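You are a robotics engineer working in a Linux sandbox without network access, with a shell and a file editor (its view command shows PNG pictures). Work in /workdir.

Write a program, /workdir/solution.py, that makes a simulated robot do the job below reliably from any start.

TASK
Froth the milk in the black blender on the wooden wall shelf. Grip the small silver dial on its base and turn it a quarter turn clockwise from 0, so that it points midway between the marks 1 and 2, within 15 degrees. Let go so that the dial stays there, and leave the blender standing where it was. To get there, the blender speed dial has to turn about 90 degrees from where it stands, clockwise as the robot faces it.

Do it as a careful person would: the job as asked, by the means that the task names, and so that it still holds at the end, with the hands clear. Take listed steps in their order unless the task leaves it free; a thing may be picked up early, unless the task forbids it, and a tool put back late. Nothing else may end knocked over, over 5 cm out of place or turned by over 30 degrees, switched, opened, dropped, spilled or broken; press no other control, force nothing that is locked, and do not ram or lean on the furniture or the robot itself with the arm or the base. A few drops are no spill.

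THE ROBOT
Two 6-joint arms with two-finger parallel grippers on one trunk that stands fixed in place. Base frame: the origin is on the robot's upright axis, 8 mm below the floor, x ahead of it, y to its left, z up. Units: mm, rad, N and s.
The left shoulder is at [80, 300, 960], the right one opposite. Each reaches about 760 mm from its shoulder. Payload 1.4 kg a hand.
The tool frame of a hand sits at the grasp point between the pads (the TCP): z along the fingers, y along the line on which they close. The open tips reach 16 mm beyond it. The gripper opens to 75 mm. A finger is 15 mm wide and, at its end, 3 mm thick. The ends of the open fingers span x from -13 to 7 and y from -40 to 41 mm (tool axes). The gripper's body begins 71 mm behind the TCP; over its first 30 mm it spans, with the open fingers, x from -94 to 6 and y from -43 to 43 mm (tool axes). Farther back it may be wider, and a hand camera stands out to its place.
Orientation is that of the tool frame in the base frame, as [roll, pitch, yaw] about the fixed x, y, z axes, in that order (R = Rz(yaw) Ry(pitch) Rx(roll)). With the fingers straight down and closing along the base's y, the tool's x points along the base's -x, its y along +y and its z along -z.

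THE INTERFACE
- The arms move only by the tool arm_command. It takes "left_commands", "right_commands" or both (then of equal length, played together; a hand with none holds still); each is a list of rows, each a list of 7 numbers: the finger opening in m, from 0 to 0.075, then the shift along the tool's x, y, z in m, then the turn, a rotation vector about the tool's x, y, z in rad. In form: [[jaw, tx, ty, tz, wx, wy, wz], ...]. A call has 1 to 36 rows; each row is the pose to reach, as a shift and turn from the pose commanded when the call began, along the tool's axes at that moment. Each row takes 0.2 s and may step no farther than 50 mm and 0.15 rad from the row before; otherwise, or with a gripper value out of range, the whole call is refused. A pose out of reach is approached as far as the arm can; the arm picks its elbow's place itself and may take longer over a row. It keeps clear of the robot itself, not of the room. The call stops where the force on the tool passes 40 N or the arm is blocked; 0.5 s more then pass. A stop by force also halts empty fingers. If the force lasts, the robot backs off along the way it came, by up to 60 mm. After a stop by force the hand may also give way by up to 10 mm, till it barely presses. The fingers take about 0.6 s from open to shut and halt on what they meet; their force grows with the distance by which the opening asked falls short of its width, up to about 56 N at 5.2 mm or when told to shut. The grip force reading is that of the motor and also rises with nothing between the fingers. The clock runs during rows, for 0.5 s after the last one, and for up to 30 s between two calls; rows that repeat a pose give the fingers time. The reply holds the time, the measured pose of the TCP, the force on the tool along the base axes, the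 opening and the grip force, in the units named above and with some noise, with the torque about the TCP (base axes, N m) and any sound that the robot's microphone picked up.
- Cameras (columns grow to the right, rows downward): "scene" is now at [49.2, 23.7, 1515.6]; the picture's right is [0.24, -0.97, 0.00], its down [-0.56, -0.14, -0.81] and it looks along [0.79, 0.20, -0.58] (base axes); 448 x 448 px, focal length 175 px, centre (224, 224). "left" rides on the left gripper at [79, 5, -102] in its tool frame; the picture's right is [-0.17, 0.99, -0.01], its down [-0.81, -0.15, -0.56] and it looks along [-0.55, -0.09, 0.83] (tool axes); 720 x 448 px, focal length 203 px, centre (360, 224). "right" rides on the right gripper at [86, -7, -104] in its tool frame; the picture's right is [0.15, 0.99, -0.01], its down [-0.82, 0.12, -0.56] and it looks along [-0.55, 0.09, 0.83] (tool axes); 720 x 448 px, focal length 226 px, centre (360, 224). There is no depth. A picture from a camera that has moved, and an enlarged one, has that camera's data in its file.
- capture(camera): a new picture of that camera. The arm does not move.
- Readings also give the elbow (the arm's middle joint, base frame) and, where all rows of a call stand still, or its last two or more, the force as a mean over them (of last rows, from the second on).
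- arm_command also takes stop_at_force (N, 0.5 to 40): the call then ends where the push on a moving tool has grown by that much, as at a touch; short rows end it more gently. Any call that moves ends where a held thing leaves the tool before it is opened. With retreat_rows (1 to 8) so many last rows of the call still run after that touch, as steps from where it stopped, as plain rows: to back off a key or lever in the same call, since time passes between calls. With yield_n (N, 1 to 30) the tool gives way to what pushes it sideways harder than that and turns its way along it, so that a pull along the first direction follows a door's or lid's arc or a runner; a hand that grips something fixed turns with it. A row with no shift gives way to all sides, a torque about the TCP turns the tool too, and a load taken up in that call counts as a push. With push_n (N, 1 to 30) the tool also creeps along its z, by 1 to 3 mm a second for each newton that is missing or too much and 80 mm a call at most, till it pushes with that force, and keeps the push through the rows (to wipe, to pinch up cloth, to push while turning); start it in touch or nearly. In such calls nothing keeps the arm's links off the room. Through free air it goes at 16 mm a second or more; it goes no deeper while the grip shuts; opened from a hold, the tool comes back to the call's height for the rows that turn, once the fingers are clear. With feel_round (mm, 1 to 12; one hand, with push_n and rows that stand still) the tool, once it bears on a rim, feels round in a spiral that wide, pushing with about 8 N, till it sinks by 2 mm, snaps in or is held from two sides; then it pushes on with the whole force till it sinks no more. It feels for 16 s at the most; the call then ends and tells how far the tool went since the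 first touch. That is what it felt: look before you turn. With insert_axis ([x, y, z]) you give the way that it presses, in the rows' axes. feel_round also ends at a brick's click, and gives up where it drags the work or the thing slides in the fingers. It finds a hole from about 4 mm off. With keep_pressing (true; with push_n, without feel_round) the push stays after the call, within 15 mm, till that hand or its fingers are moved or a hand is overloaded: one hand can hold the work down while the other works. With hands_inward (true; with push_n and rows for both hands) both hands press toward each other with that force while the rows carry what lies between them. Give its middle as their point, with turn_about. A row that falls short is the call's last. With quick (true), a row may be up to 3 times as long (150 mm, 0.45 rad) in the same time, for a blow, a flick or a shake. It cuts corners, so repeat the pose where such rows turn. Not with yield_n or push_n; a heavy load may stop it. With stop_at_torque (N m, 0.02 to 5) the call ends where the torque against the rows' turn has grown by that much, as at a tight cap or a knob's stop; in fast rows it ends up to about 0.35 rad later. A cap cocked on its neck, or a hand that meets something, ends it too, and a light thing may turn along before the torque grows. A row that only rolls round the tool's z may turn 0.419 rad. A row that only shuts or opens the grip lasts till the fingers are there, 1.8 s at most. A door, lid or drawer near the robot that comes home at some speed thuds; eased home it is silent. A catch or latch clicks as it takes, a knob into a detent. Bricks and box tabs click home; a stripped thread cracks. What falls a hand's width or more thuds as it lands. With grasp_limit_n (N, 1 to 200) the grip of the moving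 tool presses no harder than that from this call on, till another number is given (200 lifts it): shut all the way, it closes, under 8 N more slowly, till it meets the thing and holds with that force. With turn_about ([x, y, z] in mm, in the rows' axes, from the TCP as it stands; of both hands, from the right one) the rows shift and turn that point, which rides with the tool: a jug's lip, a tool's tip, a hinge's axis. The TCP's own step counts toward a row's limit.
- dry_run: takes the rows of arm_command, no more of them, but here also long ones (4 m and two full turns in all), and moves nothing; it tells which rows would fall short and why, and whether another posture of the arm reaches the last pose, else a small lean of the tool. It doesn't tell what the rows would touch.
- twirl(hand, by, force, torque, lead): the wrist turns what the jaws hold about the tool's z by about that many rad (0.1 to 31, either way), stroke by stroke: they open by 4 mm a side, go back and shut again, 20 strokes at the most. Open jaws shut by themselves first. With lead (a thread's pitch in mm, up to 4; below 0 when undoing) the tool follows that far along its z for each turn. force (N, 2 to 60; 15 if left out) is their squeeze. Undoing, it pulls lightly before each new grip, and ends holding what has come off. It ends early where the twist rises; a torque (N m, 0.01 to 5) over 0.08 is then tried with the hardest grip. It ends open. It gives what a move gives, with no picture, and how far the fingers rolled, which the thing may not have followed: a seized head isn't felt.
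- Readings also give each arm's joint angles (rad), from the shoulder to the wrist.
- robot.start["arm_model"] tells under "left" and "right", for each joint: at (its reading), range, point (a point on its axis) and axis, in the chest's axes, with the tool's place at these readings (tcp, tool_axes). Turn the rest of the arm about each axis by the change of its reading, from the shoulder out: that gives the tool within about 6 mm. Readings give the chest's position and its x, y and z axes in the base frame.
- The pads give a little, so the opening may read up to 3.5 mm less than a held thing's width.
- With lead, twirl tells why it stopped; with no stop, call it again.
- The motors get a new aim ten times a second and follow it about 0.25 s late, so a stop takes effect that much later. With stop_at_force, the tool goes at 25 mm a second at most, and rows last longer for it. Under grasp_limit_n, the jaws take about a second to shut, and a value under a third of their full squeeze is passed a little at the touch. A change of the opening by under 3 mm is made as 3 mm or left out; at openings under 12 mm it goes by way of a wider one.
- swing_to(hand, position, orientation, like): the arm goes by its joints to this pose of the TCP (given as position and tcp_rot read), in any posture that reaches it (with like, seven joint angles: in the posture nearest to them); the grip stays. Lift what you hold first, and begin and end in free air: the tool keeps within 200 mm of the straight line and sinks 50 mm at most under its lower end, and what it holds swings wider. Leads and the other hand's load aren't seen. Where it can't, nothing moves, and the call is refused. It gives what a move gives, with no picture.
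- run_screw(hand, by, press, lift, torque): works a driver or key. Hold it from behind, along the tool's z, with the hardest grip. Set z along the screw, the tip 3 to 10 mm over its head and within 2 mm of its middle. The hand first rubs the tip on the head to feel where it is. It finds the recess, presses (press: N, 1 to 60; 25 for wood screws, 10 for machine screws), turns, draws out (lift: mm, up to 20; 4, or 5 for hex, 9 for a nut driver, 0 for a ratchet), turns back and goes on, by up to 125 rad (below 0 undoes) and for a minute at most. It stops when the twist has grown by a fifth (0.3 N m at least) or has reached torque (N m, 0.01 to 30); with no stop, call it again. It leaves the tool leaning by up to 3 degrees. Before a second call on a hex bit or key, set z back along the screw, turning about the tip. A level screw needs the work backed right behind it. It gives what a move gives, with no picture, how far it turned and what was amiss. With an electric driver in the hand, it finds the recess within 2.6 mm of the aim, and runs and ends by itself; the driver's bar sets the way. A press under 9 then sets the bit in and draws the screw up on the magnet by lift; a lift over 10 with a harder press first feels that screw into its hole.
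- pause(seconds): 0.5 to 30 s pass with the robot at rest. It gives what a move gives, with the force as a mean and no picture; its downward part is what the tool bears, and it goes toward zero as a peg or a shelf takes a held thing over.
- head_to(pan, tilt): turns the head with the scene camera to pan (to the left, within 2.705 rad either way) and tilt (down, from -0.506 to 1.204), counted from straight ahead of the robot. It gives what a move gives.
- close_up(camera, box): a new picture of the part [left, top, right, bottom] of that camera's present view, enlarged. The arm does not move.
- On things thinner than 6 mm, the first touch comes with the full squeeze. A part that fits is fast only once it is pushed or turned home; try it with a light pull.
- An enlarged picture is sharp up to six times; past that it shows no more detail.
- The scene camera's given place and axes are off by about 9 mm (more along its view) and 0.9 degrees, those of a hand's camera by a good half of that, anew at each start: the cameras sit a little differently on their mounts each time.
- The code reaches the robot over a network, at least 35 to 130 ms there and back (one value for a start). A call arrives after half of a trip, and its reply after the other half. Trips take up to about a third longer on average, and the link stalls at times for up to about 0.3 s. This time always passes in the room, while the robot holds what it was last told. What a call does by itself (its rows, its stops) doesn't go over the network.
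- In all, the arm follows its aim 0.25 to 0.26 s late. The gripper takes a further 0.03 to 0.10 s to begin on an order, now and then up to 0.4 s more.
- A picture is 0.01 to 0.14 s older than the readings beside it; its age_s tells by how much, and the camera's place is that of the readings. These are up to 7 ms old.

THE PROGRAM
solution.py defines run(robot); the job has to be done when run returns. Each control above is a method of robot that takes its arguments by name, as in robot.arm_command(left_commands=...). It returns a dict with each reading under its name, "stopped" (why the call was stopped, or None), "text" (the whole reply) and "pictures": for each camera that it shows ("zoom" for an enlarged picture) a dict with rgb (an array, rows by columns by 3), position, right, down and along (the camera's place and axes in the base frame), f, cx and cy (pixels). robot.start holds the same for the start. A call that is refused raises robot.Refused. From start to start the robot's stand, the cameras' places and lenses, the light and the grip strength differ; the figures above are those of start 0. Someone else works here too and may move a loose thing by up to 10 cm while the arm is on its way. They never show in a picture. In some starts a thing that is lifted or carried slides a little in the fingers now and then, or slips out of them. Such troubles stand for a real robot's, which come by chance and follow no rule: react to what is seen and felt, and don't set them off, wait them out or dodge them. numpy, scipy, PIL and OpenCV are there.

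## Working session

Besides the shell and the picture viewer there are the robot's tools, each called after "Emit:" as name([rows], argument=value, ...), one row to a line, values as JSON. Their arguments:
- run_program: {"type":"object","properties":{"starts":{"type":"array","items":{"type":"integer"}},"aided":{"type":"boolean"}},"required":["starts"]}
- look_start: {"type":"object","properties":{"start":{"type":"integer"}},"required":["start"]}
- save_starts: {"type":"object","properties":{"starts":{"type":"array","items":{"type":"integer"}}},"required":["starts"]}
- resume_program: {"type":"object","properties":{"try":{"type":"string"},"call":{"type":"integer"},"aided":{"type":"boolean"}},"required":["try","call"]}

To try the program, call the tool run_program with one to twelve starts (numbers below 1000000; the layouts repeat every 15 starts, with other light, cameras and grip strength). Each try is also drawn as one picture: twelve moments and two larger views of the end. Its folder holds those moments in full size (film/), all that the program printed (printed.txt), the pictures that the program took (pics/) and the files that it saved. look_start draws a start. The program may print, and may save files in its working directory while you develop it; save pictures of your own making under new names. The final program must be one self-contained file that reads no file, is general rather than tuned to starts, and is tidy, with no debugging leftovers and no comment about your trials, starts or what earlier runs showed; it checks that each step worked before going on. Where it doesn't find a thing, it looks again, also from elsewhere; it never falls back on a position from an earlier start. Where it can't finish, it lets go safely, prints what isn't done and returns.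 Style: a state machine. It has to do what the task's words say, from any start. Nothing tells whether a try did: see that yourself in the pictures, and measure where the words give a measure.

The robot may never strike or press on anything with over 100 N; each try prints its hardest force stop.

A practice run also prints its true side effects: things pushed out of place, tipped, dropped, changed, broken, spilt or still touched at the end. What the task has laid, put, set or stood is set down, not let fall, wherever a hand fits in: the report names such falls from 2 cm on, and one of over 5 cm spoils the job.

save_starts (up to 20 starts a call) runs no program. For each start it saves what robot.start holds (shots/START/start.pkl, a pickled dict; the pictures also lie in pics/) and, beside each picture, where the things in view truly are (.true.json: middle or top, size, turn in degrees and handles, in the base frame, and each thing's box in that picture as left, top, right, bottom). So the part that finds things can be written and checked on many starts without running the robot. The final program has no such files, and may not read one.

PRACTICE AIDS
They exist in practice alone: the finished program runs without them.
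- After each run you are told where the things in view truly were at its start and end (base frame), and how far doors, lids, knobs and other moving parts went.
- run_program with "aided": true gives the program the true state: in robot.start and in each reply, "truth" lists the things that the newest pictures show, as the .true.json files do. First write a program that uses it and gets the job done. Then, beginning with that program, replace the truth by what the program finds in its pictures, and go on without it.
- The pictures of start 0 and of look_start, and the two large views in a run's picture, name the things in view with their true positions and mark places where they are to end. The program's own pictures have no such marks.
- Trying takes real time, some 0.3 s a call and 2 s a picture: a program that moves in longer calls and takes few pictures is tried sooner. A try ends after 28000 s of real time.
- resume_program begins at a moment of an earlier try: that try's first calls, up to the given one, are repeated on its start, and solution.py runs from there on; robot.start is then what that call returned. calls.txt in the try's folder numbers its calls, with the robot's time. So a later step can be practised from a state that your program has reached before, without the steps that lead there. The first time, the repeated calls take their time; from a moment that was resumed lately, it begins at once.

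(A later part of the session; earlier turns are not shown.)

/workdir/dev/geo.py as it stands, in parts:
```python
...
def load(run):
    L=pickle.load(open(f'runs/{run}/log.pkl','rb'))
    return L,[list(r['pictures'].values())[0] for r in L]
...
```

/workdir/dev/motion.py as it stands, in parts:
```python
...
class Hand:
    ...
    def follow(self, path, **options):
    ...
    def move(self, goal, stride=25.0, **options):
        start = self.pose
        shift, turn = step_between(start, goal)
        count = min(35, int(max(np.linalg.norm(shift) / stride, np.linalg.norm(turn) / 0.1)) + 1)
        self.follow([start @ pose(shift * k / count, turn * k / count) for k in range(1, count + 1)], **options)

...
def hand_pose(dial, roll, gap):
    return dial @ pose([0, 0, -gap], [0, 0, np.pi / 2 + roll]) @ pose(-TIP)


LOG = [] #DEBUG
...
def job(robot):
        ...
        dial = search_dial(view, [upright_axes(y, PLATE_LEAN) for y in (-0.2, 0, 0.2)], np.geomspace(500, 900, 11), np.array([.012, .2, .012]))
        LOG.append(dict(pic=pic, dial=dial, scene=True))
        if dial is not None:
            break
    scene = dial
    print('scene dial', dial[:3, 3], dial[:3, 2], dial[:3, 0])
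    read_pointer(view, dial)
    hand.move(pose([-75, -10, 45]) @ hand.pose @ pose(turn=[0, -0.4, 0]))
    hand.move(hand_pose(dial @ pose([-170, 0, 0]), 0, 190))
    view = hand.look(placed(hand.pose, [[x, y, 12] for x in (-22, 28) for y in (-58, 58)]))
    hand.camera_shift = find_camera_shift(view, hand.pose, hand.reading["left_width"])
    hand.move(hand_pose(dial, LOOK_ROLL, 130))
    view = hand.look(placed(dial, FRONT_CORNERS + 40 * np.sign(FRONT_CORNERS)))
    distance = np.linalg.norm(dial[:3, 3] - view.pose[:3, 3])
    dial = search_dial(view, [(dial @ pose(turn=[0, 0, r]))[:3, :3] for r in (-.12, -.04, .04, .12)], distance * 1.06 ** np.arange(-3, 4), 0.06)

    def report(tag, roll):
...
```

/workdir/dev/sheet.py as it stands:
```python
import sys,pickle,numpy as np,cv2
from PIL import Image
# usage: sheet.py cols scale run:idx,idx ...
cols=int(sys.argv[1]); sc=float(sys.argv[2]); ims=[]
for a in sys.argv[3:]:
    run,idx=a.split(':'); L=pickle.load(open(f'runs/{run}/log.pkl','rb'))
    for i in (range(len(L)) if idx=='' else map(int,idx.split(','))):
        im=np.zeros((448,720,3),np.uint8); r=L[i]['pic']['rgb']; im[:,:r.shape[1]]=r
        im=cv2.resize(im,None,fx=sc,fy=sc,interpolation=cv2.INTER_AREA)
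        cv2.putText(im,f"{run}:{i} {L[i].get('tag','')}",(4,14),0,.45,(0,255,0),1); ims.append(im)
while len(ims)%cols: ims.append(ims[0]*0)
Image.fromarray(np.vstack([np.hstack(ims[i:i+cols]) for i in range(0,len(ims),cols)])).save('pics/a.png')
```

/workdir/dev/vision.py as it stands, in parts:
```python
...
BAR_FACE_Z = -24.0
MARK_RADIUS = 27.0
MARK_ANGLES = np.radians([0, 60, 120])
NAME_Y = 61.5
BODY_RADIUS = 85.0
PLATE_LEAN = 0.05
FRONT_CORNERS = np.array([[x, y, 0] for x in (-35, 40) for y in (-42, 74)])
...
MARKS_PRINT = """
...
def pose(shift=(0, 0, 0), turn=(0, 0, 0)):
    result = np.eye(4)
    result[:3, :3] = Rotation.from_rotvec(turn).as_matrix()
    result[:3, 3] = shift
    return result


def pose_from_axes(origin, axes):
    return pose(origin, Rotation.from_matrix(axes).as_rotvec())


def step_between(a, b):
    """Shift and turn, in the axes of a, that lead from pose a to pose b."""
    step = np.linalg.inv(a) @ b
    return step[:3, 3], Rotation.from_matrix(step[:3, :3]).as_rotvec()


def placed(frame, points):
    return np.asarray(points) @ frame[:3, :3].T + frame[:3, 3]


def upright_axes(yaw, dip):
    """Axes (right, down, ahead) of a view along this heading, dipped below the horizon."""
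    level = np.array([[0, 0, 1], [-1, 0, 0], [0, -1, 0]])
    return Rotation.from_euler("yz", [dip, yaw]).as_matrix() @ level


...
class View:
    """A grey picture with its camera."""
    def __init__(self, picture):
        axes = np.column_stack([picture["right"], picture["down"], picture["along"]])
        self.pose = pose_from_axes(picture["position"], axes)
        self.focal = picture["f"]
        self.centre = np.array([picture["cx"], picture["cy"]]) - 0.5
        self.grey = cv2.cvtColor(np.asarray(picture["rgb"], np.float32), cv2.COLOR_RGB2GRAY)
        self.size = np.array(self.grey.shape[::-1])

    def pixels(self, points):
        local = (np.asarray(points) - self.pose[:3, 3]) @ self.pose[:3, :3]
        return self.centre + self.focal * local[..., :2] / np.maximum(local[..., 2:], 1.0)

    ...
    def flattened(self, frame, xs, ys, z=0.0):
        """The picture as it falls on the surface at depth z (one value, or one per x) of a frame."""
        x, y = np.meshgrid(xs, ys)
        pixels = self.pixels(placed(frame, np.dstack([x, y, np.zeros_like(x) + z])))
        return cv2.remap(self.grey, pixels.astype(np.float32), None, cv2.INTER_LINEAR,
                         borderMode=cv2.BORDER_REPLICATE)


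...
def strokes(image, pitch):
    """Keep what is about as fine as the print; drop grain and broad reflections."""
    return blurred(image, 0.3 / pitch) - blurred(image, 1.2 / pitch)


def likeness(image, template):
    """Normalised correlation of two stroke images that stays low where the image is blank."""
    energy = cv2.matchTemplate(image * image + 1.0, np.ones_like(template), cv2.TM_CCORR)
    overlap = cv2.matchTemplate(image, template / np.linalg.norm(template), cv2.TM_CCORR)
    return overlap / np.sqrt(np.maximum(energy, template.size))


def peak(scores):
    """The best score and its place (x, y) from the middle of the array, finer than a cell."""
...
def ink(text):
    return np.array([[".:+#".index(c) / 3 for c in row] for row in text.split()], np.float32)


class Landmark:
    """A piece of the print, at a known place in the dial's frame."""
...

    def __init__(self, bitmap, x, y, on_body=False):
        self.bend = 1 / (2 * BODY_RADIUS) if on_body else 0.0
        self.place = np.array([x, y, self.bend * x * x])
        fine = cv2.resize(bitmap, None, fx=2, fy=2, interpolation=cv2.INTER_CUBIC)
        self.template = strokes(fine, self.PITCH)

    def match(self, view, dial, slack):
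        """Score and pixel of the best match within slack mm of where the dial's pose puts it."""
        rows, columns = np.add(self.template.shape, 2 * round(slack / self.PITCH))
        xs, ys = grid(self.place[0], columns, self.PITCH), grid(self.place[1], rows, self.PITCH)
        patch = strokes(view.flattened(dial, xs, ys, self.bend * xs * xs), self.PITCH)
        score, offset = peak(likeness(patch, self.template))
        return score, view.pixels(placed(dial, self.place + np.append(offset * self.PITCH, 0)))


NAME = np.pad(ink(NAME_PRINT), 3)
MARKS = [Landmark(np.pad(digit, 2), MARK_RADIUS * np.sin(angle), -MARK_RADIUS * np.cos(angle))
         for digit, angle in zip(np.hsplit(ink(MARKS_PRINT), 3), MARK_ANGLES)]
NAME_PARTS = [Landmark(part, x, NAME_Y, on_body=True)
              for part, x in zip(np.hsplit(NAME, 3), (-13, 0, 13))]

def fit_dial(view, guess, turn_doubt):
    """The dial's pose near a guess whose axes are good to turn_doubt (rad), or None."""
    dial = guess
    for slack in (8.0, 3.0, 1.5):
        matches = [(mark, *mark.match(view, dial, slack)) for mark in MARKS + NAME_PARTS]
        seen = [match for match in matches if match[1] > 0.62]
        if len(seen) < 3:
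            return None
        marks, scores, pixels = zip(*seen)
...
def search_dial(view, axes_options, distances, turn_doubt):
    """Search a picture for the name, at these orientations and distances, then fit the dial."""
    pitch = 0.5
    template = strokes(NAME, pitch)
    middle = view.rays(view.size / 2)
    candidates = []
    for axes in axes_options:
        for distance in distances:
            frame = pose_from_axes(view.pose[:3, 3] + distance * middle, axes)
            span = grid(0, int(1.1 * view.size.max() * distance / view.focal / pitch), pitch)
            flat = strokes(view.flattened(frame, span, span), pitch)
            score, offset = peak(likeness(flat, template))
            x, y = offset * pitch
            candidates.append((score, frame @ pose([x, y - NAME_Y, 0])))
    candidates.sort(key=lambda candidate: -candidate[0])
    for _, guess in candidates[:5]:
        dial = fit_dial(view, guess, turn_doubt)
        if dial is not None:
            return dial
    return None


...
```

Emit:
run_program(starts=[3])

```text
start 3: the program ran to its end; ended at 73 s after 65 calls; force stops 0; side effects: none; picture: runs/005_start3/film.png
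truly, at the start (base frame, mm): blender speed dial middle [559.0, 165.0, 1205.0], turned to 0.0 degrees (shut 0.0, open 120.0); air fryer timer dial middle [360.0, -244.0, 941.0], turned to 0.0 degrees (shut 0.0, open 270.0); air fryer basket middle [412.0, -200.0, 812.0], slid to 0.0 (shut 0.0, open 125.0); air fryer middle [474.0, -200.0, 867.0], turned -90.0 degrees; air fryer temperature dial middle [360.0, -154.0, 941.0], turned to 0.0 degrees (shut 0.0, open 270.0); steel tray middle [582.0, -200.0, 732.0], turned -90.0 degrees; black chocolate jug middle [602.0, 326.0, 1173.0], turned -170.0 degrees; kettle switch middle [584.0, -293.0, 1159.0], turned to 0.0 degrees (shut 0.0, open 14.0); checked cloth middle [426.0, 2.0, 671.0], its own corners [[416.0, 50.0, 617.0], [405.0, -43.0, 613.0], [441.0, -43.0, 617.0], [458.0, 52.0, 615.0]], 27% lying open; tall steel cup middle [582.0, -2.0, 737.0], turned 0.0 degrees; sunflower oil bottle middle [608.0, -374.0, 1247.0], turned -25.0 degrees; kettle base middle [656.0, -208.0, 1132.0], turned -70.0 degrees; blender middle [652.0, 165.0, 1196.0], turned -90.0 degrees; quilted pot holder middle [741.0, -454.0, 695.0], turned 0.0 degrees; kettle base cord middle [723.0, -361.0, 1135.0]; air fryer plug middle [760.0, 55.0, 911.0], turned -90.0 degrees
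truly, at the end (base frame, mm): blender speed dial middle [559.0, 165.0, 1205.0], turned to 88.8 degrees (shut 0.0, open 120.0); air fryer timer dial middle [360.0, -244.0, 941.0], turned to 0.0 degrees (shut 0.0, open 270.0); blender middle [652.0, 165.0, 1196.0], turned -90.0 degrees; air fryer basket middle [412.0, -200.0, 812.0], slid to 0.0 (shut 0.0, open 125.0); black chocolate jug middle [602.0, 326.0, 1173.0], turned -170.0 degrees; air fryer middle [474.0, -200.0, 867.0], turned -90.0 degrees; blender jug middle [651.0, 140.0, 1374.0], turned -90.0 degrees; air fryer temperature dial middle [360.0, -154.0, 941.0], turned to 0.0 degrees (shut 0.0, open 270.0); cream measuring jug middle [619.0, -45.0, 1164.0], turned -159.0 degrees; blender plug middle [760.0, 115.0, 1211.0], turned -90.0 degrees; steel tray middle [582.0, -200.0, 732.0], turned -90.0 degrees; blender lid middle [651.0, 165.0, 1484.0], turned -90.0 degrees; kettle switch middle [584.0, -293.0, 1159.0], turned to 0.0 degrees (shut 0.0, open 14.0); sunflower oil bottle middle [608.0, -374.0, 1247.0], turned -25.0 degrees; kettle base middle [656.0, -208.0, 1132.0], turned -70.0 degrees; quilted pot holder middle [741.0, -454.0, 695.0], turned 0.0 degrees
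truly, parts that move: blender speed dial turns from 0 (shut) to 120 (open) degrees: 0 at the start, 0 to 88.8 on the way, 88.8 at the end; air fryer timer dial turns from 0 (shut) to 270 (open) degrees: 0 at the start, 0 to 0 on the way, 0 at the end; air fryer basket slides from 0 (shut) to 125 (open) mm: 0 at the start, 0 to 0 on the way, 0 at the end; air fryer temperature dial turns from 0 (shut) to 270 (open) degrees: 0 at the start, 0 to 0 on the way, 0 at the end; kettle switch turns from 0 (shut) to 14 (open) degrees: 0 at the start, 0 to 0 on the way, 0 at the end
[-1.13 -1.35 -1.3 ] [-0.06 -0.14  0.09] F [2.0, -1.3, 2.4] T [0.0, 0.05, 0.05] w 75.1 0.1 None []
   move [-1.13 -1.35 -1.3 ] miss [-0.69 -0.44 -0.61] [-0.09 -0.09  0.09] F [3.4, -1.5, 2.3] T [0.01, -0.03, 0.04] w 75.1 0.2 None []
   drift [ 0.    0.26 -0.03]
   fit [0.96 0.97 0.97 0.99 0.98 0.98] [0.08 0.16 0.06 0.06 0.03 0.07]
gap4 dial-scene [ -4.54 -16.04 -16.02] [ 1.88 -2.82 -4.75] tip in dial [-0.04  0.18 -3.54] [ 0.06  0.06 -0.17]
   move [0. 0. 0.] miss [-0.73  0.56  0.33] [-0.02 -0.05 -0.11] F [1.6, 0.8, 0.5] T [0.0, -0.06, 0.02] w 32.9 29.0 None []
   drift [0.42 0.35 0.12]
   fit [0.15 0.97 0.96 0.99 0.98 0.98] [0.09 0.1  0.04 0.02 0.07]
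gripped dial-scene [ -4.01 -15.87 -16.33] [ 1.58 -2.46 -4.81] tip in dial [ 0.4  -0.12 -3.52] [ 0.18 -0.34 -0.  ]
   move [-0.12  0.64 -0.  ] miss [-4.36  2.93  2.38] [-1.29 -0.37  0.2 ] F [0.1, 1.8, -0.7] T [-0.04, -0.15, 0.1] w 32.6 28.1 None [('heard', 'click')]
time: 65.4
left_position: [540.5, 164.1, 1216.8]
left_tcp_rot: [1.58, 1.146, 1.583]
left_contact_force: [0.1, 1.8, -0.7]
left_ft_torque: [-0.04, -0.15, 0.1]
left_width: 32.6
left_grasp_force: 28.1
left_joint angles: [0.457, 0.024, 0.0, 1.651, -0.101, 2.032, -0.422]
left_elbow: [84.1, 287.9, 1223.8]
right_position: [380.2, -409.0, 885.9]
right_tcp_rot: [-3.133, 0.009, -3.133]
right_contact_force: [0.2, -0.6, -0.5]
right_ft_torque: [0.02, 0.05, -0.01]
right_width: 75.1
right_grasp_force: 0.2
right_joint angles: [-0.288, 0.452, 0.0, 1.642, 1.035, 1.576, -0.295]
right_elbow: [189.9, -337.9, 1197.0]
left joints allow a turn about the tool's z of: [1.571, -2.443]
chest position: [-0.1, -0.1, 960.1]
chest axes: [[1.0, 0.0, -0.0001], [0.0, 1.0, 0.0001], [0.0001, -0.0001, 1.0]]
head pan, tilt: [0.152, 0.45]
heard: click
   drift [0.15 0.19 0.39]
   move [ 0. -0.  0.] miss [-1.17 -2.1  -0.24] [ 0.58 -0.24 -0.06] F [-0.8, 1.2, -1.4] T [-0.03, 0.08, -0.05] w 75.1 0.0 None []
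   drift [0.31 0.34 0.09]
   fit [0.41 0.27 0.98 0.99 0.98 0.98] [0.02 0.03 0.03 0.04]
   move [  0.   0. -50.] miss [ 2.75 -2.24 -1.33] [0.45 0.24 0.17] F [2.5, -1.0, 1.6] T [-0.01, 0.05, -0.03] w 75.1 0.0 None []
   move [ -2.91  -2.26 -35.63] miss [-1.22  1.69  0.09] [-0.    0.34 -0.86] F [1.4, -2.0, 1.4] T [0.07, 0.03, 0.03] w 75.1 0.0 None []
   drift [0.37 0.21 0.14]
   fit [0.97 0.97 0.97 0.99 0.98 0.98] [0.09 0.17 0.03 0.06 0.03 0.08]
end dial-scene [ -9.5  -18.46 -17.07] [ 1.96 -3.02 -5.15] tip in dial [  6.25   1.61 -89.74] [-0.06  0.34  1.21]
   pointer 89.0 0.20763858 0.020642605
```

```bash
cd /workdir; cut -c1-130 runs/005_start3/printed.txt | head -90 | sed 's/ T \[.*//' ; python3 dev/sheet.py 3 .6 005_start3:1,2,4,5,6,10,11,12,13,14,15
```

```text
   fit [0.94 0.96 0.96 0.94 0.95 0.96] [0.14 0.09 0.27 0.11 0.02 0.18]
scene dial [ 578.37  161.11 1206.45] [ 1.   -0.02 -0.02] [-0.02 -1.    0.01]
   pointer 0.0 0.13945293 0.022252427
   move [ 74.78  -9.49 -45.48] miss [-0.14  0.3   0.17] [-0.22 -0.23 -0.13] F [2.0, 1.0, 2.5]
   move [-155.95   44.1  -233.03] miss [-7.26 -0.9   0.2 ] [ 0.31 -1.02 -0.22] F [-0.5, -0.8, -0.5]
   drift [0.48 0.43 0.13]
   tip 0.5331190824508667
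   tip 0.8298434019088745
   shift [-5.71  1.47  0.24] [-0.02 -0.37  0.02  0.36]
   move [  -8.99 -171.22   59.26] miss [2.35 3.26 2.55] [-0.59  0.32 -0.59] F [-2.1, 2.7, -2.3]
   drift [ 0.21  0.32 -0.09]
   fit [0.9  0.97 0.98 0.97 0.98 0.97] [0.19 0.11 0.02 0.06 0.02 0.09]
far dial-scene [ -8.8  -19.55 -17.05] [ 1.93 -3.02 -5.02] tip in dial [   1.12   11.9  -116.26] [0.46 3.29 5.59]
   move [-9.55 -8.7  45.86] miss [-1.27  1.42 -0.06] [-0.2  -0.21  0.3 ] F [-2.7, 0.4, -1.5]
   move [-1.27  1.42 -0.06] miss [-0.58  1.23  0.02] [-0.18 -0.16  0.18] F [-1.5, -0.1, -1.3]
   move [-0.58  1.23  0.02] miss [ 0.96  0.31 -0.44] [-0.09  0.05  0.07] F [-1.1, -0.5, -1.0]
   move [ 0.96  0.31 -0.44] miss [ 0.88  0.35 -0.34] [-0.09  0.05  0.07] F [-0.9, 0.2, -0.9]
   move [ 0.88  0.35 -0.34] miss [ 0.15 -0.08 -0.01] [0.21 0.21 0.01] F [-1.5, 1.2, -2.1]
   drift [ 0.06  0.4  -0.01]
   fit [0.96 0.96 0.97 0.99 0.98 0.98] [0.09 0.18 0.04 0.06 0.03 0.07]
gap70 dial-scene [ -6.17 -18.71 -16.63] [ 2.07 -2.98 -4.94] tip in dial [ -2.76  -1.23 -70.24] [-0.36 -0.17 -0.09]
   move [ 3.07 -0.43 35.22] miss [-0.92 -2.2   2.15] [ 0.23  0.02 -0.02] F [-3.4, 0.4, -1.6]
   move [-0.92 -2.2   2.15] miss [0.91 2.77 0.18] [-0.27  0.18  0.14] F [-3.6, 1.1, -1.8]
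   move [0.91 2.77 0.18] miss [ 0.92  1.65 -0.62] [-0.18  0.12  0.2 ] F [-2.0, 0.0, -1.1]
   move [ 0.92  1.65 -0.62] miss [ 0.81  1.37 -0.61] [-0.2   0.07 -0.08] F [-0.8, -0.4, 0.3]
   move [ 0.81  1.37 -0.61] miss [ 0.82  1.15 -0.41] [-0.07  0.12 -0.03] F [-1.6, 0.5, -1.5]
   move [ 0.82  1.15 -0.41] miss [ 0.69  1.32 -0.3 ] [-0.07  0.12 -0.03] F [-0.1, -0.8, 0.1]
   drift [ 0.06  0.28 -0.3 ]
   fit [0.96 0.97 0.97 0.99 0.99 0.98] [0.08 0.17 0.05 0.06 0.03 0.07]
gap35 dial-scene [ -6.1  -16.95 -16.05] [ 1.93 -2.95 -4.87] tip in dial [  0.12  -3.21 -35.23] [ 0.17 -0.22 -0.04]
   move [1.44 2.79 0.21] miss [-3.64 -2.43  1.17] [-0.17 -0.46  0.24] F [-2.5, 2.0, -2.2]
   move [-3.64 -2.43  1.17] miss [-1.23  0.24  0.01] [ 0.11 -0.1  -0.05] F [-2.4, 1.1, -2.6]
   move [-1.23  0.24  0.01] miss [-0.59 -0.35 -0.52] [ 0.16 -0.06 -0.05] F [-3.6, 1.2, -3.4]
   drift [ 0.08  0.31 -0.11]
   fit [0.41 0.96 0.97 0.99 0.93 0.98] [0.01 0.03 0.03 0.03 0.07]
gap35 dial-scene [ -3.22 -15.12 -15.85] [ 1.99 -1.92 -5.  ] tip in dial [ -2.32  -1.41 -34.52] [-1.15 -0.19  0.2 ]
   move [ 1.9  -1.56 -0.53] miss [ 2.24 -1.71  0.41] [-0.09  0.18  0.24] F [-1.9, 1.2, -0.2]
   move [ 2.24 -1.71  0.41] miss [ 1.55 -0.3  -0.35] [-0.2   0.2  -0.05] F [-0.9, 1.1, 1.4]
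   move [ 1.55 -0.3  -0.35] miss [ 2.11 -1.   -0.18] [ 0.26  0.22 -0.05] F [0.1, 0.6, 1.1]
   move [ 2.11 -1.   -0.18] miss [ 0.71 -0.48  0.05] [ 0.19  0.13 -0.05] F [0.4, -0.1, 2.0]
   drift [0.03 0.4  0.31]
   fit [0.75 0.84 0.97 0.99 0.98 0.98] [0.5  0.09 0.08 0.02 0.03 0.04]
gap35 dial-scene [ -1.72 -10.86 -17.29] [ 2.53 -1.09 -5.49] tip in dial [ -0.61  -5.52 -33.39] [-0.68  0.73  0.57]
   move [ 4.67 -3.13 -1.59] miss [-8.72 -0.49 -3.42] [ 0.62 -1.06 -0.85] F [3.2, -1.2, 1.9]
   move [-8.72 -0.49 -3.42] miss [1.02 0.33 0.1 ] [-0.26 -0.02 -0.14] F [2.5, -1.2, 1.9]
   move [1.02 0.33 0.1 ] miss [-0.56  0.26  0.04] [-0.22  0.12  0.31] F [3.2, -1.0, 2.0]
   drift [ 0.05 -0.32  0.4 ]
   fit [0.17 0.96 0.97 0.99 0.87 0.97] [0.02 0.03 0.01 0.03 0.03]
gap35 dial-scene [ -5.09 -14.94 -16.15] [ 1.72 -1.42 -5.06] tip in dial [  3.2    5.23 -36.37] [ 0.77 -0.78 -0.75]
   move [-6.1   1.46  1.43] miss [ 0.79 -1.43  0.47] [ 0.26  0.47 -0.15] F [0.2, -1.8, 0.2]
   move [ 0.79 -1.43  0.47] miss [-0.14 -0.34  0.59] [-0.14 -0.15  0.26] F [0.4, -1.2, -0.2]
   drift [ 0.21  0.29 -0.34]
   fit [0.97 0.97 0.97 0.99 0.98 0.98] [0.1  0.17 0.04 0.05 0.03 0.07]
gap35 dial-scene [ -6.82 -17.43 -16.03] [ 1.84 -2.92 -4.83] tip in dial [  0.58   2.86 -35.86] [ 0.72  1.54 -0.51]
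   move [-1.51 -2.39  0.84] miss [ 1.01 -2.65  0.37] [-0.1  -0.18  0.44] F [-1.5, 1.9, -2.3]
   move [ 1.01 -2.65  0.37] miss [1.18 4.65 1.65] [-0.35  0.29  0.09] F [-1.9, 2.7, -2.7]
   move [1.18 4.65 1.65] miss [1.51 3.05 0.55] [-0.2   0.23 -0.02] F [-2.4, 0.7, -1.4]
   move [1.51 3.05 0.55] miss [1.54 3.36 0.54] [-0.32  0.23  0.09] F [-1.4, -1.1, 1.7]
   move [1.54 3.36 0.54] miss [0.38 2.25 0.79] [-0.33 -0.18 -0.02] F [-0.6, -0.3, 1.1]
   move [0.38 2.25 0.79] miss [-1.34 -1.93  0.04] [ 0.26 -0.13 -0.19] F [-0.2, 0.3, 2.0]
   drift [-0.08  0.49 -0.25]
   fit [0.96 0.96 0.97 0.99 0.98 0.98] [0.09 0.17 0.04 0.06 0.03 0.07]
gap35 dial-scene [ -5.76 -16.77 -16.08] [ 1.87 -2.92 -4.84] tip in dial [ -0.81   1.66 -34.93] [-0.29  0.15  0.2 ]
   move [-0.15 -1.87 20.92] miss [-3.87 -9.86 -1.24] [ 1.37 -0.41 -0.6 ] F [-3.2, -0.3, -2.7]
   move [-3.87 -9.86 -1.24] miss [-0.44 -0.46 -0.86] [-0.18 -0.04  0.09] F [-2.1, 0.5, -1.3]
   move [-0.44 -0.46 -0.86] miss [-0.67 -0.24 -0.75] [-0.2  -0.1   0.09] F [-2.2, 0.4, -1.1]
   move [-0.67 -0.24 -0.75] miss [-0.49 -0.1  -0.66] [-0.2  -0.1   0.09] F [0.9, -0.7, -1.1]
   drift [-0.    0.24 -0.12]
   fit [0.97 0.97 0.97 0.99 0.99 0.98] [0.08 0.17 0.06 0.06 0.03 0.06]
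gap14 dial-scene [ -5.03 -16.54 -16.21] [ 1.86 -2.86 -4.83] tip in dial [ -0.26   0.01 -13.16] [ 0.18  0.04 -0.09]
   move [ 0.23 -0.16  9.16] miss [3.08 5.83 3.33] [-0.28  0.38  0.2 ] F [-7.1, 1.0, -3.9]
   move [3.08 5.83 3.33] miss [-0.63 -0.47 -1.22] [0.34 0.22 0.03] F [-2.8, -1.3, -0.7]
   move [-0.63 -0.47 -1.22] miss [-0.4  -0.69 -1.43] [ 0.29 -0.14 -0.14] F [-1.2, 0.5, -1.1]
   move [-0.4  -0.69 -1.43] miss [ 0.16  1.24 -1.34] [-0.27  0.02  0.2 ] F [2.6, -0.6, 2.5]
   move [ 0.16  1.24 -1.34] miss [-1.13 -1.35 -1.3 ] [-0.06 -0.14  0.09] F [2.0, -1.3, 2.4]
   move [-1.13 -1.35 -1.3 ] miss [-0.69 -0.44 -0.61] [-0.09 -0.09  0.09] F [3.4, -1.5, 2.3]
   drift [ 0.    0.26 -0.03]
   fit [0.96 0.97 0.97 0.99 0.98 0.98] [0.08 0.16 0.06 0.06 0.03 0.07]
gap4 dial-scene [ -4.54 -16.04 -16.02] [ 1.88 -2.82 -4.75] tip in dial [-0.04  0.18 -3.54] [ 0.06  0.06 -0.17]
   move [0. 0. 0.] miss [-0.73  0.56  0.33] [-0.02 -0.05 -0.11] F [1.6, 0.8, 0.5]
   drift [0.42 0.35 0.12]
   fit [0.15 0.97 0.96 0.99 0.98 0.98] [0.09 0.1  0.04 0.02 0.07]
gripped dial-scene [ -4.01 -15.87 -16.33] [ 1.58 -2.46 -4.81] tip in dial [ 0.4  -0.12 -3.52] [ 0.18 -0.34 -0.  ]
   move [-0.12  0.64 -0.  ] miss [-4.36  2.93  2.38] [-1.29 -0.37  0.2 ] F [0.1, 1.8, -0.7]
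time: 65.4
left_position: [540.5, 164.1, 1216.8]
left_tcp_rot: [1.58, 1.146, 1.583]
left_contact_force: [0.1, 1.8, -0.7]
left_ft_torque: [-0.04, -0.15, 0.1]
left_width: 32.6
```

View /workdir/pics/a.png

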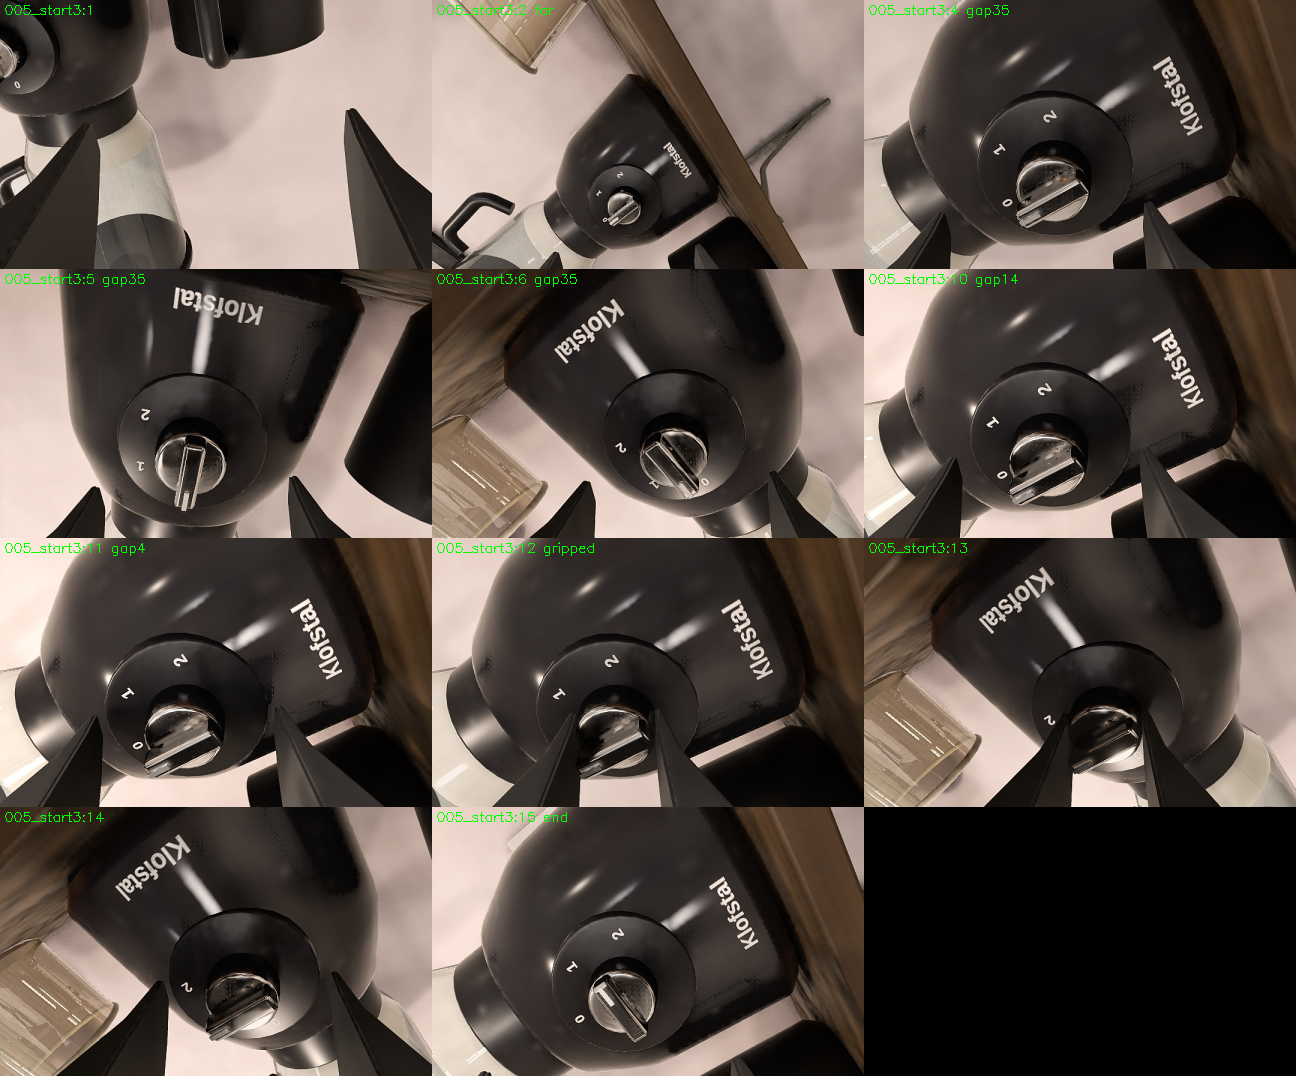

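```bash
cd /workdir; python3 - <<'E'
s=open('dev/motion.py').read()
i=s.index("    hand.move(hand_pose(dial @ pose([-170")
s=s[:i]+'''    for roll in (0, 90, -60):
        hand.move(hand_pose(dial, np.radians(roll), 130))
        uv = wide.pixels(placed(hand.pose, [-20, 0, -50])); half = .33 * wide.focal
        pic = robot.close_up(camera="scene", box=[int(e) for e in np.clip(np.r_[uv - half, uv + half], 0, 448)])["pictures"]["zoom"]
        LOG.append(dict(pic=pic, tool=hand.pose))
    hand.move(hand_pose(dial @ pose([-150, 0, 0]), 0, 190) @ pose(turn=[-.25, -.18, 0]))
    for jaw in (75, 55, 35):
        hand.jaw = jaw
        hand.follow([hand.pose] * 3)
        LOG.append(dict(pic=robot.capture(camera="left")["pictures"]["left"], tool=hand.pose))
'''
open('solution.py','w').write(open('dev/vision.py').read()+s)
E
```

```text
(no output)
```

Emit:
run_program(starts=[9], aided=true)

```text
start 9: the program ran to its end; ended at 26 s after 17 calls; force stops 0; side effects: none; picture: runs/006_start9/film.png
truly, at the start (base frame, mm): blender speed dial middle [633.0, 128.0, 1214.0], turned to 0.0 degrees (shut 0.0, open 120.0); air fryer timer dial middle [388.0, -256.0, 950.0], turned to 0.0 degrees (shut 0.0, open 270.0); air fryer basket middle [445.0, -217.0, 821.0], slid to 0.0 (shut 0.0, open 125.0); air fryer temperature dial middle [398.0, -166.0, 950.0], turned to 0.0 degrees (shut 0.0, open 270.0); air fryer middle [507.0, -224.0, 876.0], turned -97.0 degrees; steel tray middle [614.0, -237.0, 741.0], turned -97.0 degrees; checked cloth middle [482.0, -18.0, 680.0], its own corners [[478.0, 30.0, 626.0], [456.0, -61.0, 622.0], [491.0, -65.0, 626.0], [519.0, 28.0, 624.0]], 27% lying open; black chocolate jug middle [660.0, 281.0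, 1186.0], turned -169.0 degrees; kettle switch middle [605.0, -330.0, 1168.0], turned to 0.0 degrees (shut 0.0, open 14.0); tall steel cup middle [637.0, -40.0, 754.0], turned -7.0 degrees
truly, at the end (base frame, mm): blender speed dial middle [633.0, 128.0, 1214.0], turned to 0.0 degrees (shut 0.0, open 120.0); air fryer timer dial middle [388.0, -256.0, 950.0], turned to 0.0 degrees (shut 0.0, open 270.0); black chocolate jug middle [660.0, 281.0, 1186.0], turned -169.0 degrees; air fryer basket middle [445.0, -217.0, 821.0], slid to 0.0 (shut 0.0, open 125.0); air fryer temperature dial middle [398.0, -166.0, 950.0], turned to 0.0 degrees (shut 0.0, open 270.0); air fryer middle [507.0, -224.0, 876.0], turned -97.0 degrees; blender middle [726.0, 117.0, 1205.0], turned -97.0 degrees; blender jug middle [722.0, 92.0, 1383.0], turned -97.0 degrees; steel tray middle [614.0, -237.0, 741.0], turned -97.0 degrees; kettle switch middle [605.0, -330.0, 1168.0], turned to 0.0 degrees (shut 0.0, open 14.0); blender lid middle [725.0, 117.0, 1493.0], turned -97.0 degrees; cream measuring jug middle [631.0, -88.0, 1178.0], turned -166.0 degrees; blender plug middle [827.0, 55.0, 1220.0], turned -97.0 degrees
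truly, parts that move: blender speed dial turns from 0 (shut) to 120 (open) degrees: 0 at the start, 0 to 0 on the way, 0 at the end; air fryer timer dial turns from 0 (shut) to 270 (open) degrees: 0 at the start, 0 to 0 on the way, 0 at the end; air fryer basket slides from 0 (shut) to 125 (open) mm: 0 at the start, 0 to 0 on the way, 0 at the end; air fryer temperature dial turns from 0 (shut) to 270 (open) degrees: 0 at the start, 0 to 0 on the way, 0 at the end; kettle switch turns from 0 (shut) to 14 (open) degrees: 0 at the start, 0 to 0 on the way, 0 at the end
   fit [0.9  0.91 0.92 0.92 0.93 0.92] [0.17 0.15 0.25 0.09 0.03 0.17]
scene dial [ 626.98  128.39 1219.61] [ 0.99 -0.12 -0.03] [-0.13 -0.99 -0.  ]
   pointer 0.0 0.19573607 0.02412067
   move [ 74.83  -9.97 -45.29] miss [ 0.52 -1.51 -0.01] [-0.13 -0.28 -0.22] F [2.8, 1.0, 1.6] T [0.0, 0.03, -0.03] w 75.0 0.0 None []
   move [-261.98 -143.8  -209.33] miss [-2.73 -0.12  2.63] [ 0.02 -0.28 -0.02] F [-4.4, 2.6, -6.1] T [-0.05, 0.02, -0.03] w 75.0 0.0 None []
   move [-2.73 -0.12  2.63] miss [-0.02 -7.48 -0.58] [ 0.89 -0.2   0.5 ] F [0.1, 0.5, 1.4] T [0.0, 0.05, -0.05] w 75.0 0.0 None []
   move [-0.02 -7.48 -0.58] miss [-5.31 -4.39 -2.7 ] [ 0.62 -0.41 -1.22] F [1.5, -1.4, 1.3] T [0.08, 0.04, 0.02] w 75.0 0.0 None []
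   move [-133.15   74.01  -62.8 ] miss [ 0.08 -1.17  0.82] [0.44 0.04 0.99] F [1.0, -0.4, 2.5] T [-0.05, 0.12, -0.01] w 75.0 0.0 None []
   move [ 0.  0. -0.] miss [-0.84  0.21 -0.15] [-0.06 -0.12 -0.01] F [1.4, -1.0, 2.5] T [-0.08, 0.05, 0.03] w 75.0 0.0 None []
   move [0. 0. 0.] miss [0.29 0.5  0.02] [-0.08  0.16 -0.22] F [1.5, -1.0, 2.1] T [0.0, 0.06, 0.01] w 54.9 0.0 None []
   move [ 0. -0.  0.] miss [-0.76 -0.54  0.25] [ 0.06 -0.29 -0.03] F [0.2, -0.1, 0.2] T [0.02, -0.04, 0.02] w 35.0 0.1 None []
```

```bash
cd /workdir; python3 - <<'E'
import sys; sys.path.insert(0,'dev')
import pickle
from vision import *
from PIL import Image
L=pickle.load(open('runs/006_start9/log.pkl','rb'))
def g(r): return (255*(r/255.)**.55).astype(np.uint8)
top=[]
for i in (1,2,3):
    v=View(L[i]['pic']); im=g(L[i]['pic']['rgb']).copy(); T=L[i]['tool']
    for z,c in ((-71,(255,0,0)),):
        q=v.pixels(placed(T,[[-94,-43,z],[-94,43,z],[6,43,z],[6,-43,z]])); cv2.polylines(im,[q.astype(np.int32)],True,c,1)
    for p in ([0,37.5,16],[0,-37.5,16],[80,11,-103]): cv2.circle(im,tuple(v.pixels(placed(T,p)).astype(int)),3,(0,255,0),1)
    top.append(im)
top=np.pad(np.hstack(top),((0,0),(0,96),(0,0)))
Image.fromarray(np.vstack([top,np.hstack([g(L[i]['pic']['rgb']) for i in (4,6)])])).save('pics/a.png')
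p=L[4]['pic']; print(np.linalg.inv(L[4]['tool'])@View(p).pose,p['f'])
E
```

```text
[[-2.48045865e-02 -7.85221983e-01 -6.18717358e-01  7.96745815e+01]
 [ 9.96899074e-01  2.68050424e-02 -7.39846349e-02  1.15888067e+01]
 [ 7.46791068e-02 -6.18633920e-01  7.82122180e-01 -1.03699955e+02]
 [ 0.00000000e+00  0.00000000e+00  0.00000000e+00  1.00000000e+00]] 193.6
```

View /workdir/pics/a.png

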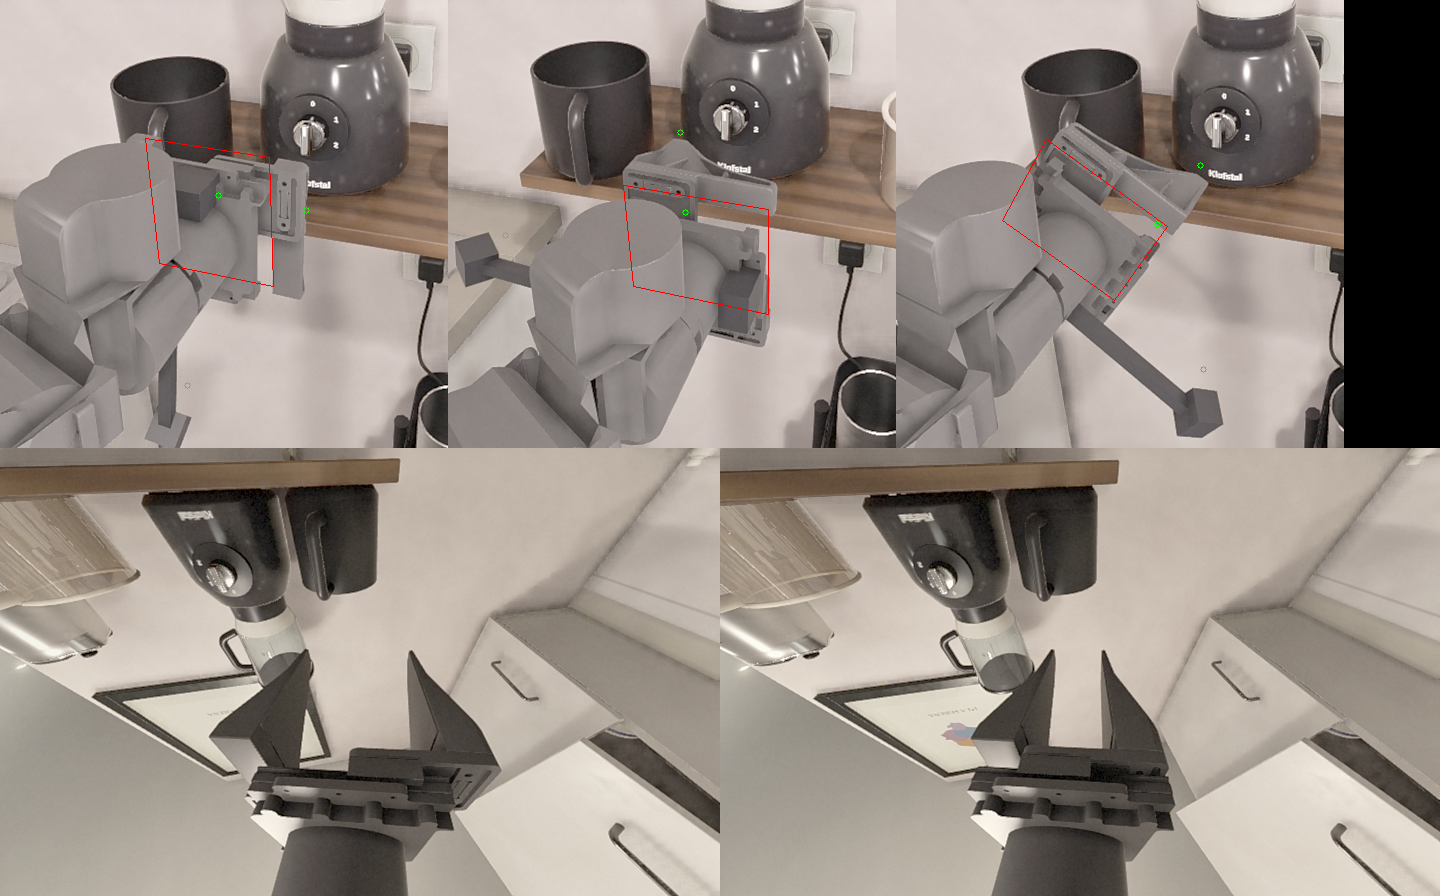

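```bash
cd /workdir; cat > dev/ba3.py <<'E'
import geo,pickle,glob,sys
from vision import *
views=[]
for s in (3,11):
    L,P=geo.load(f'003_start{s}')
    for i in (6,8,10,20,22):
        v=View(P[i]); d=search_dial(v,[upright_axes(0,.05)@pose(turn=[0,0,r])[:3,:3] for r in (-.08,0,.08)],190*1.06**np.arange(-3,4),.08)
        views.append((f'{s}_{i}',v,d,False))
for run in ['004_start13','005_start3','006_start9']:
    for i,e in enumerate(pickle.load(open(f'runs/{run}/log.pkl','rb'))):
        if e.get('dial') is not None:
            v=View(e['pic']); d=fit_dial(v,e['dial'],.05)
            if d is not None: views.append((f'{run}_{i}',v,d,bool(e.get('scene'))))
LM=MARKS+NAME_PARTS; obs=[]
for n,v,d,sc in views:
    m=[l.match(v,d,1.5) for l in LM]
    obs.append([(k,p) for k,(s,p) in enumerate(m) if s>(.88 if sc else .945)])
base=np.array([l.place for l in LM])
def model(x):
    M=base.copy(); M[3:]+=x[:9].reshape(3,3); M[:3]+=x[9:18].reshape(3,3); return M
def f(x,show=False):
    M=model(x); r=[x[:9]/3,x[9:18]/.1]
    for j,((n,v,d,sc),o) in enumerate(zip(views,obs)):
        c=x[18+6*j:24+6*j]; D=d@pose(c[:3],c[3:]); dist=np.linalg.norm(D[:3,3]-v.pose[:3,3])
        e=(v.pixels(placed(D,M[[k for k,_ in o]]))-[p for _,p in o])*dist/v.focal
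        r+=[e.ravel()/(.08 if sc else .04),c[3:]/.2]
        if sc: r+=[[(D[2,2]+.05)/.012,D[2,0]/.012]]
        if show: print(n,np.linalg.norm(e,axis=1),D[:3,3],np.degrees(step_between(pose_from_axes([0,0,0],upright_axes(0,.05)),D)[1]))
    return np.concatenate(r)
r=least_squares(f,np.zeros(18+6*len(views))); f(r.x,True); print(model(r.x),r.cost)
E
python3 dev/ba3.py | grep -v '   fit'
```

```text
3_6 [0.   0.01 0.01 0.   0.01 0.  ] [ 563.55  162.24 1214.41] [ 3.04 -2.84 -5.23]
3_8 [0.   0.01 0.01 0.   0.01 0.  ] [ 563.76  161.06 1213.2 ] [ 3.15 -2.91 -5.01]
3_10 [0.   0.   0.01 0.   0.01 0.  ] [ 563.86  157.35 1214.5 ] [ 4.31 -2.72 -4.8 ]
3_20 [0.01 0.01 0.   0.01 0.  ] [ 559.06  162.97 1213.5 ] [ 2.59 -1.23 -6.23]
3_22 [0.01 0.01 0.   0.01] [ 560.22  166.23 1213.71] [ 2.66 -1.56 -5.92]
11_6 [0.   0.   0.   0.01 0.01 0.01] [ 644.12  107.92 1208.22] [-0.48 -2.9   2.22]
11_8 [0.01 0.01 0.01 0.01 0.01 0.  ] [ 643.93  107.68 1214.73] [ 0.2  -2.87  1.8 ]
11_10 [0.01 0.02 0.02 0.01 0.01 0.01] [ 643.69  107.16 1215.58] [ 0.29 -2.78  1.82]
11_20 [0.   0.   0.01 0.01 0.  ] [ 643.88  102.39 1212.69] [-0.46 -3.19  0.91]
11_22 [0.01 0.01 0.01 0.01 0.  ] [ 646.07  103.83 1212.12] [-0.47 -3.23  1.07]
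004_start13_0 [0.01 0.04 0.04 0.02 0.01 0.01] [ 628.67   92.48 1234.38] [-0.17 -0.15  0.02]
005_start3_0 [0.02 0.04 0.03 0.02 0.01 0.03] [ 576.07  160.66 1207.53] [ 0.63  0.15 -0.71]
005_start3_2 [0.   0.   0.01 0.01 0.01] [ 559.01  164.26 1223.9 ] [ 2.12 -1.64 -5.87]
005_start3_3 [0.   0.01 0.01 0.01 0.   0.01] [ 560.22  161.4  1223.85] [ 2.43 -1.68 -5.76]
005_start3_4 [0.   0.01 0.01 0.01 0.01 0.  ] [ 561.07  161.3  1222.09] [ 2.43 -1.78 -5.69]
005_start3_5 [0.01 0.01 0.   0.01] [ 560.8   161.45 1216.04] [ 2.79 -1.54 -5.82]
005_start3_6 [0.   0.   0.01 0.  ] [ 558.99  165.07 1211.04] [ 2.75 -1.01 -6.11]
005_start3_7 [0.01 0.01 0.   0.01] [ 560.24  163.22 1215.79] [ 2.69 -1.64 -5.93]
005_start3_8 [0.   0.   0.   0.01 0.01 0.  ] [ 560.85  162.04 1222.54] [ 2.37 -1.82 -5.63]
005_start3_9 [0.   0.   0.   0.01 0.01 0.  ] [ 560.98  160.96 1221.84] [ 2.41 -1.79 -5.64]
005_start3_10 [0.   0.01 0.   0.01 0.01 0.  ] [ 561.02  160.23 1221.65] [ 2.48 -1.79 -5.62]
005_start3_11 [0.01 0.01 0.01 0.01 0.01 0.01] [ 561.27  159.74 1221.16] [ 2.54 -1.81 -5.54]
005_start3_12 [0.01 0.02 0.   0.01 0.01] [ 560.81  159.25 1220.97] [ 2.47 -1.77 -5.6 ]
005_start3_15 [0. 0. 0. 0. 0. 0.] [ 559.57  164.68 1223.42] [ 2.33 -1.69 -5.97]
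006_start9_0 [0.01 0.01 0.   0.02 0.01 0.01] [ 623.12  127.86 1221.41] [0.06 6.22 0.53]
[[ -0.05 -26.99  -0.01]
 [ 23.45 -13.47  -0.  ]
 [ 23.37  13.46   0.  ]
 [-12.64  60.78   2.23]
 [  0.18  60.78   1.16]
 [ 13.03  60.73   2.13]] 4.8385723464023
```

```bash
cd /workdir; python3 - <<'E'
s=open('dev/vision.py').read()
s=s.replace('''MARK_RADIUS = 27.0
MARK_ANGLES = np.radians([0, 60, 120])
NAME_Y = 61.5
BODY_RADIUS = 85.0
''','''MARK_PLACES = np.array([[-0.05, -26.99, 0], [23.45, -13.47, 0], [23.37, 13.46, 0]])
NAME_PLACES = np.array([[-12.64, 60.78, 2.23], [0.18, 60.78, 1.16], [13.03, 60.73, 2.13]])
BODY_RADIUS = 85.0
''')
s=s.replace('''    def __init__(self, bitmap, x, y, on_body=False):
        self.bend = 1 / (2 * BODY_RADIUS) if on_body else 0.0
        self.place = np.array([x, y, self.bend * x * x])
''','''    def __init__(self, bitmap, place, slope=0.0):
        self.place = place
        self.slope = slope
''').replace('''        patch = strokes(view.flattened(dial, xs, ys, self.bend * xs * xs), self.PITCH)
        score, offset = peak(likeness(patch, self.template))
        return score, view.pixels(placed(dial, self.place + np.append(offset * self.PITCH, 0)))
''','''        depths = self.place[2] + self.slope * (xs - self.place[0])
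        patch = strokes(view.flattened(dial, xs, ys, depths), self.PITCH)
        score, (x, y) = peak(likeness(patch, self.template))
        offset = self.PITCH * np.array([x, y, self.slope * x])
        return score, view.pixels(placed(dial, self.place + offset))
''')
i=s.index("MARKS = [Landmark"); j=s.index("def fit_dial")
s=s[:i]+'''MARKS = [Landmark(np.pad(digit, 2), place)
         for digit, place in zip(np.hsplit(ink(MARKS_PRINT), 3), MARK_PLACES)]
NAME_PARTS = [Landmark(part, place, slope=place[0] / BODY_RADIUS)
              for part, place in zip(np.hsplit(NAME, 3), NAME_PLACES)]


'''+s[j:]
s=s.replace('''            x, y = offset * pitch
            candidates.append((score, frame @ pose([x, y - NAME_Y, 0])))''','''            candidates.append((score, frame @ pose(np.append(offset * pitch, 0) - NAME_PLACES[1])))''')
open('dev/vision.py','w').write(s)
E
cat > dev/scale.py <<'E'
import geo
from vision import *
for run,idx in (('002_start0',(4,6)),('003_start11',(20,22)),('003_start3',(22,))):
  L,P=geo.load(run)
  for i in idx:
    v=View(P[i]); d=search_dial(v,[upright_axes(0.05,.05)@pose(turn=[0,0,r])[:3,:3] for r in (-.08,0,.08)],240*1.06**np.arange(-7,8),.08)
    # upright frame at the plate's centre
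    U=d@pose(turn=[0.05,0,0]); c=placed(np.linalg.inv(U),v.pose[:3,3])
    xs=np.arange(-110,110,.1); ys=np.arange(40,80,1.); zt=60
    g=v.flattened(U,xs,ys,zt); out=[]
    for y,row in zip(ys,g):
        gr=np.gradient(cv2.GaussianBlur(row[None],(0,0),3)[0])
        l=xs[100+np.argmin(gr[100:450])]; r=xs[1750+np.argmax(gr[1750:2100])]
        a=np.arctan2(r-c[0],zt-c[2])-np.arctan2(l-c[0],zt-c[2]); mid=(np.arctan2(r-c[0],zt-c[2])+np.arctan2(l-c[0],zt-c[2]))/2
        out.append((85/np.sin(a/2)*np.cos(mid)-81.5)/-c[2])
    print(run,i,c,np.array2string(np.array(out[14:38]),precision=3))
E
python3 dev/scale.py | grep -v '   fit'
```

```text
002_start0 4 [  -1.69   72.18 -313.71] [1.042 1.043 1.042 1.04  1.041 1.039 1.039 1.038 1.037 1.037 1.035 1.035 1.035 1.033 1.042 1.032 1.034 1.039 1.049 1.067 1.084 1.101 1.118 1.137]
002_start0 6 [  -3.9    76.55 -237.07] [1.059 1.058 1.056 1.055 1.055 1.055 1.054 1.055 1.053 1.051 1.049 1.047 1.026 1.025 1.023 1.023 1.026 1.032 1.038 1.046 1.054 1.061 1.071 1.079]
003_start11 20 [ -10.39   57.59 -185.3 ] [1.054 1.053 1.051 1.05  1.05  1.049 1.049 1.047 1.047 1.045 1.045 1.044 1.044 1.043 1.043 1.042 1.041 1.046 1.054 1.061 1.073 1.082 1.092 1.103]
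003_start11 22 [ -20.7    64.57 -180.11] [1.056 1.054 1.053 1.053 1.052 1.015 1.049 1.049 1.049 1.047 1.045 1.045 1.045 1.046 1.045 1.045 1.047 1.051 1.057 1.066 1.075 1.086 1.096 1.105]
003_start3 22 [ -23.59   71.34 -171.7 ] [1.058 1.058 1.057 1.055 1.056 1.055 1.055 1.057 1.056 1.056 1.056 1.056 1.055 1.054 1.053 1.054 1.049 1.046 1.058 1.077 1.096 1.116 1.135 1.158]
```

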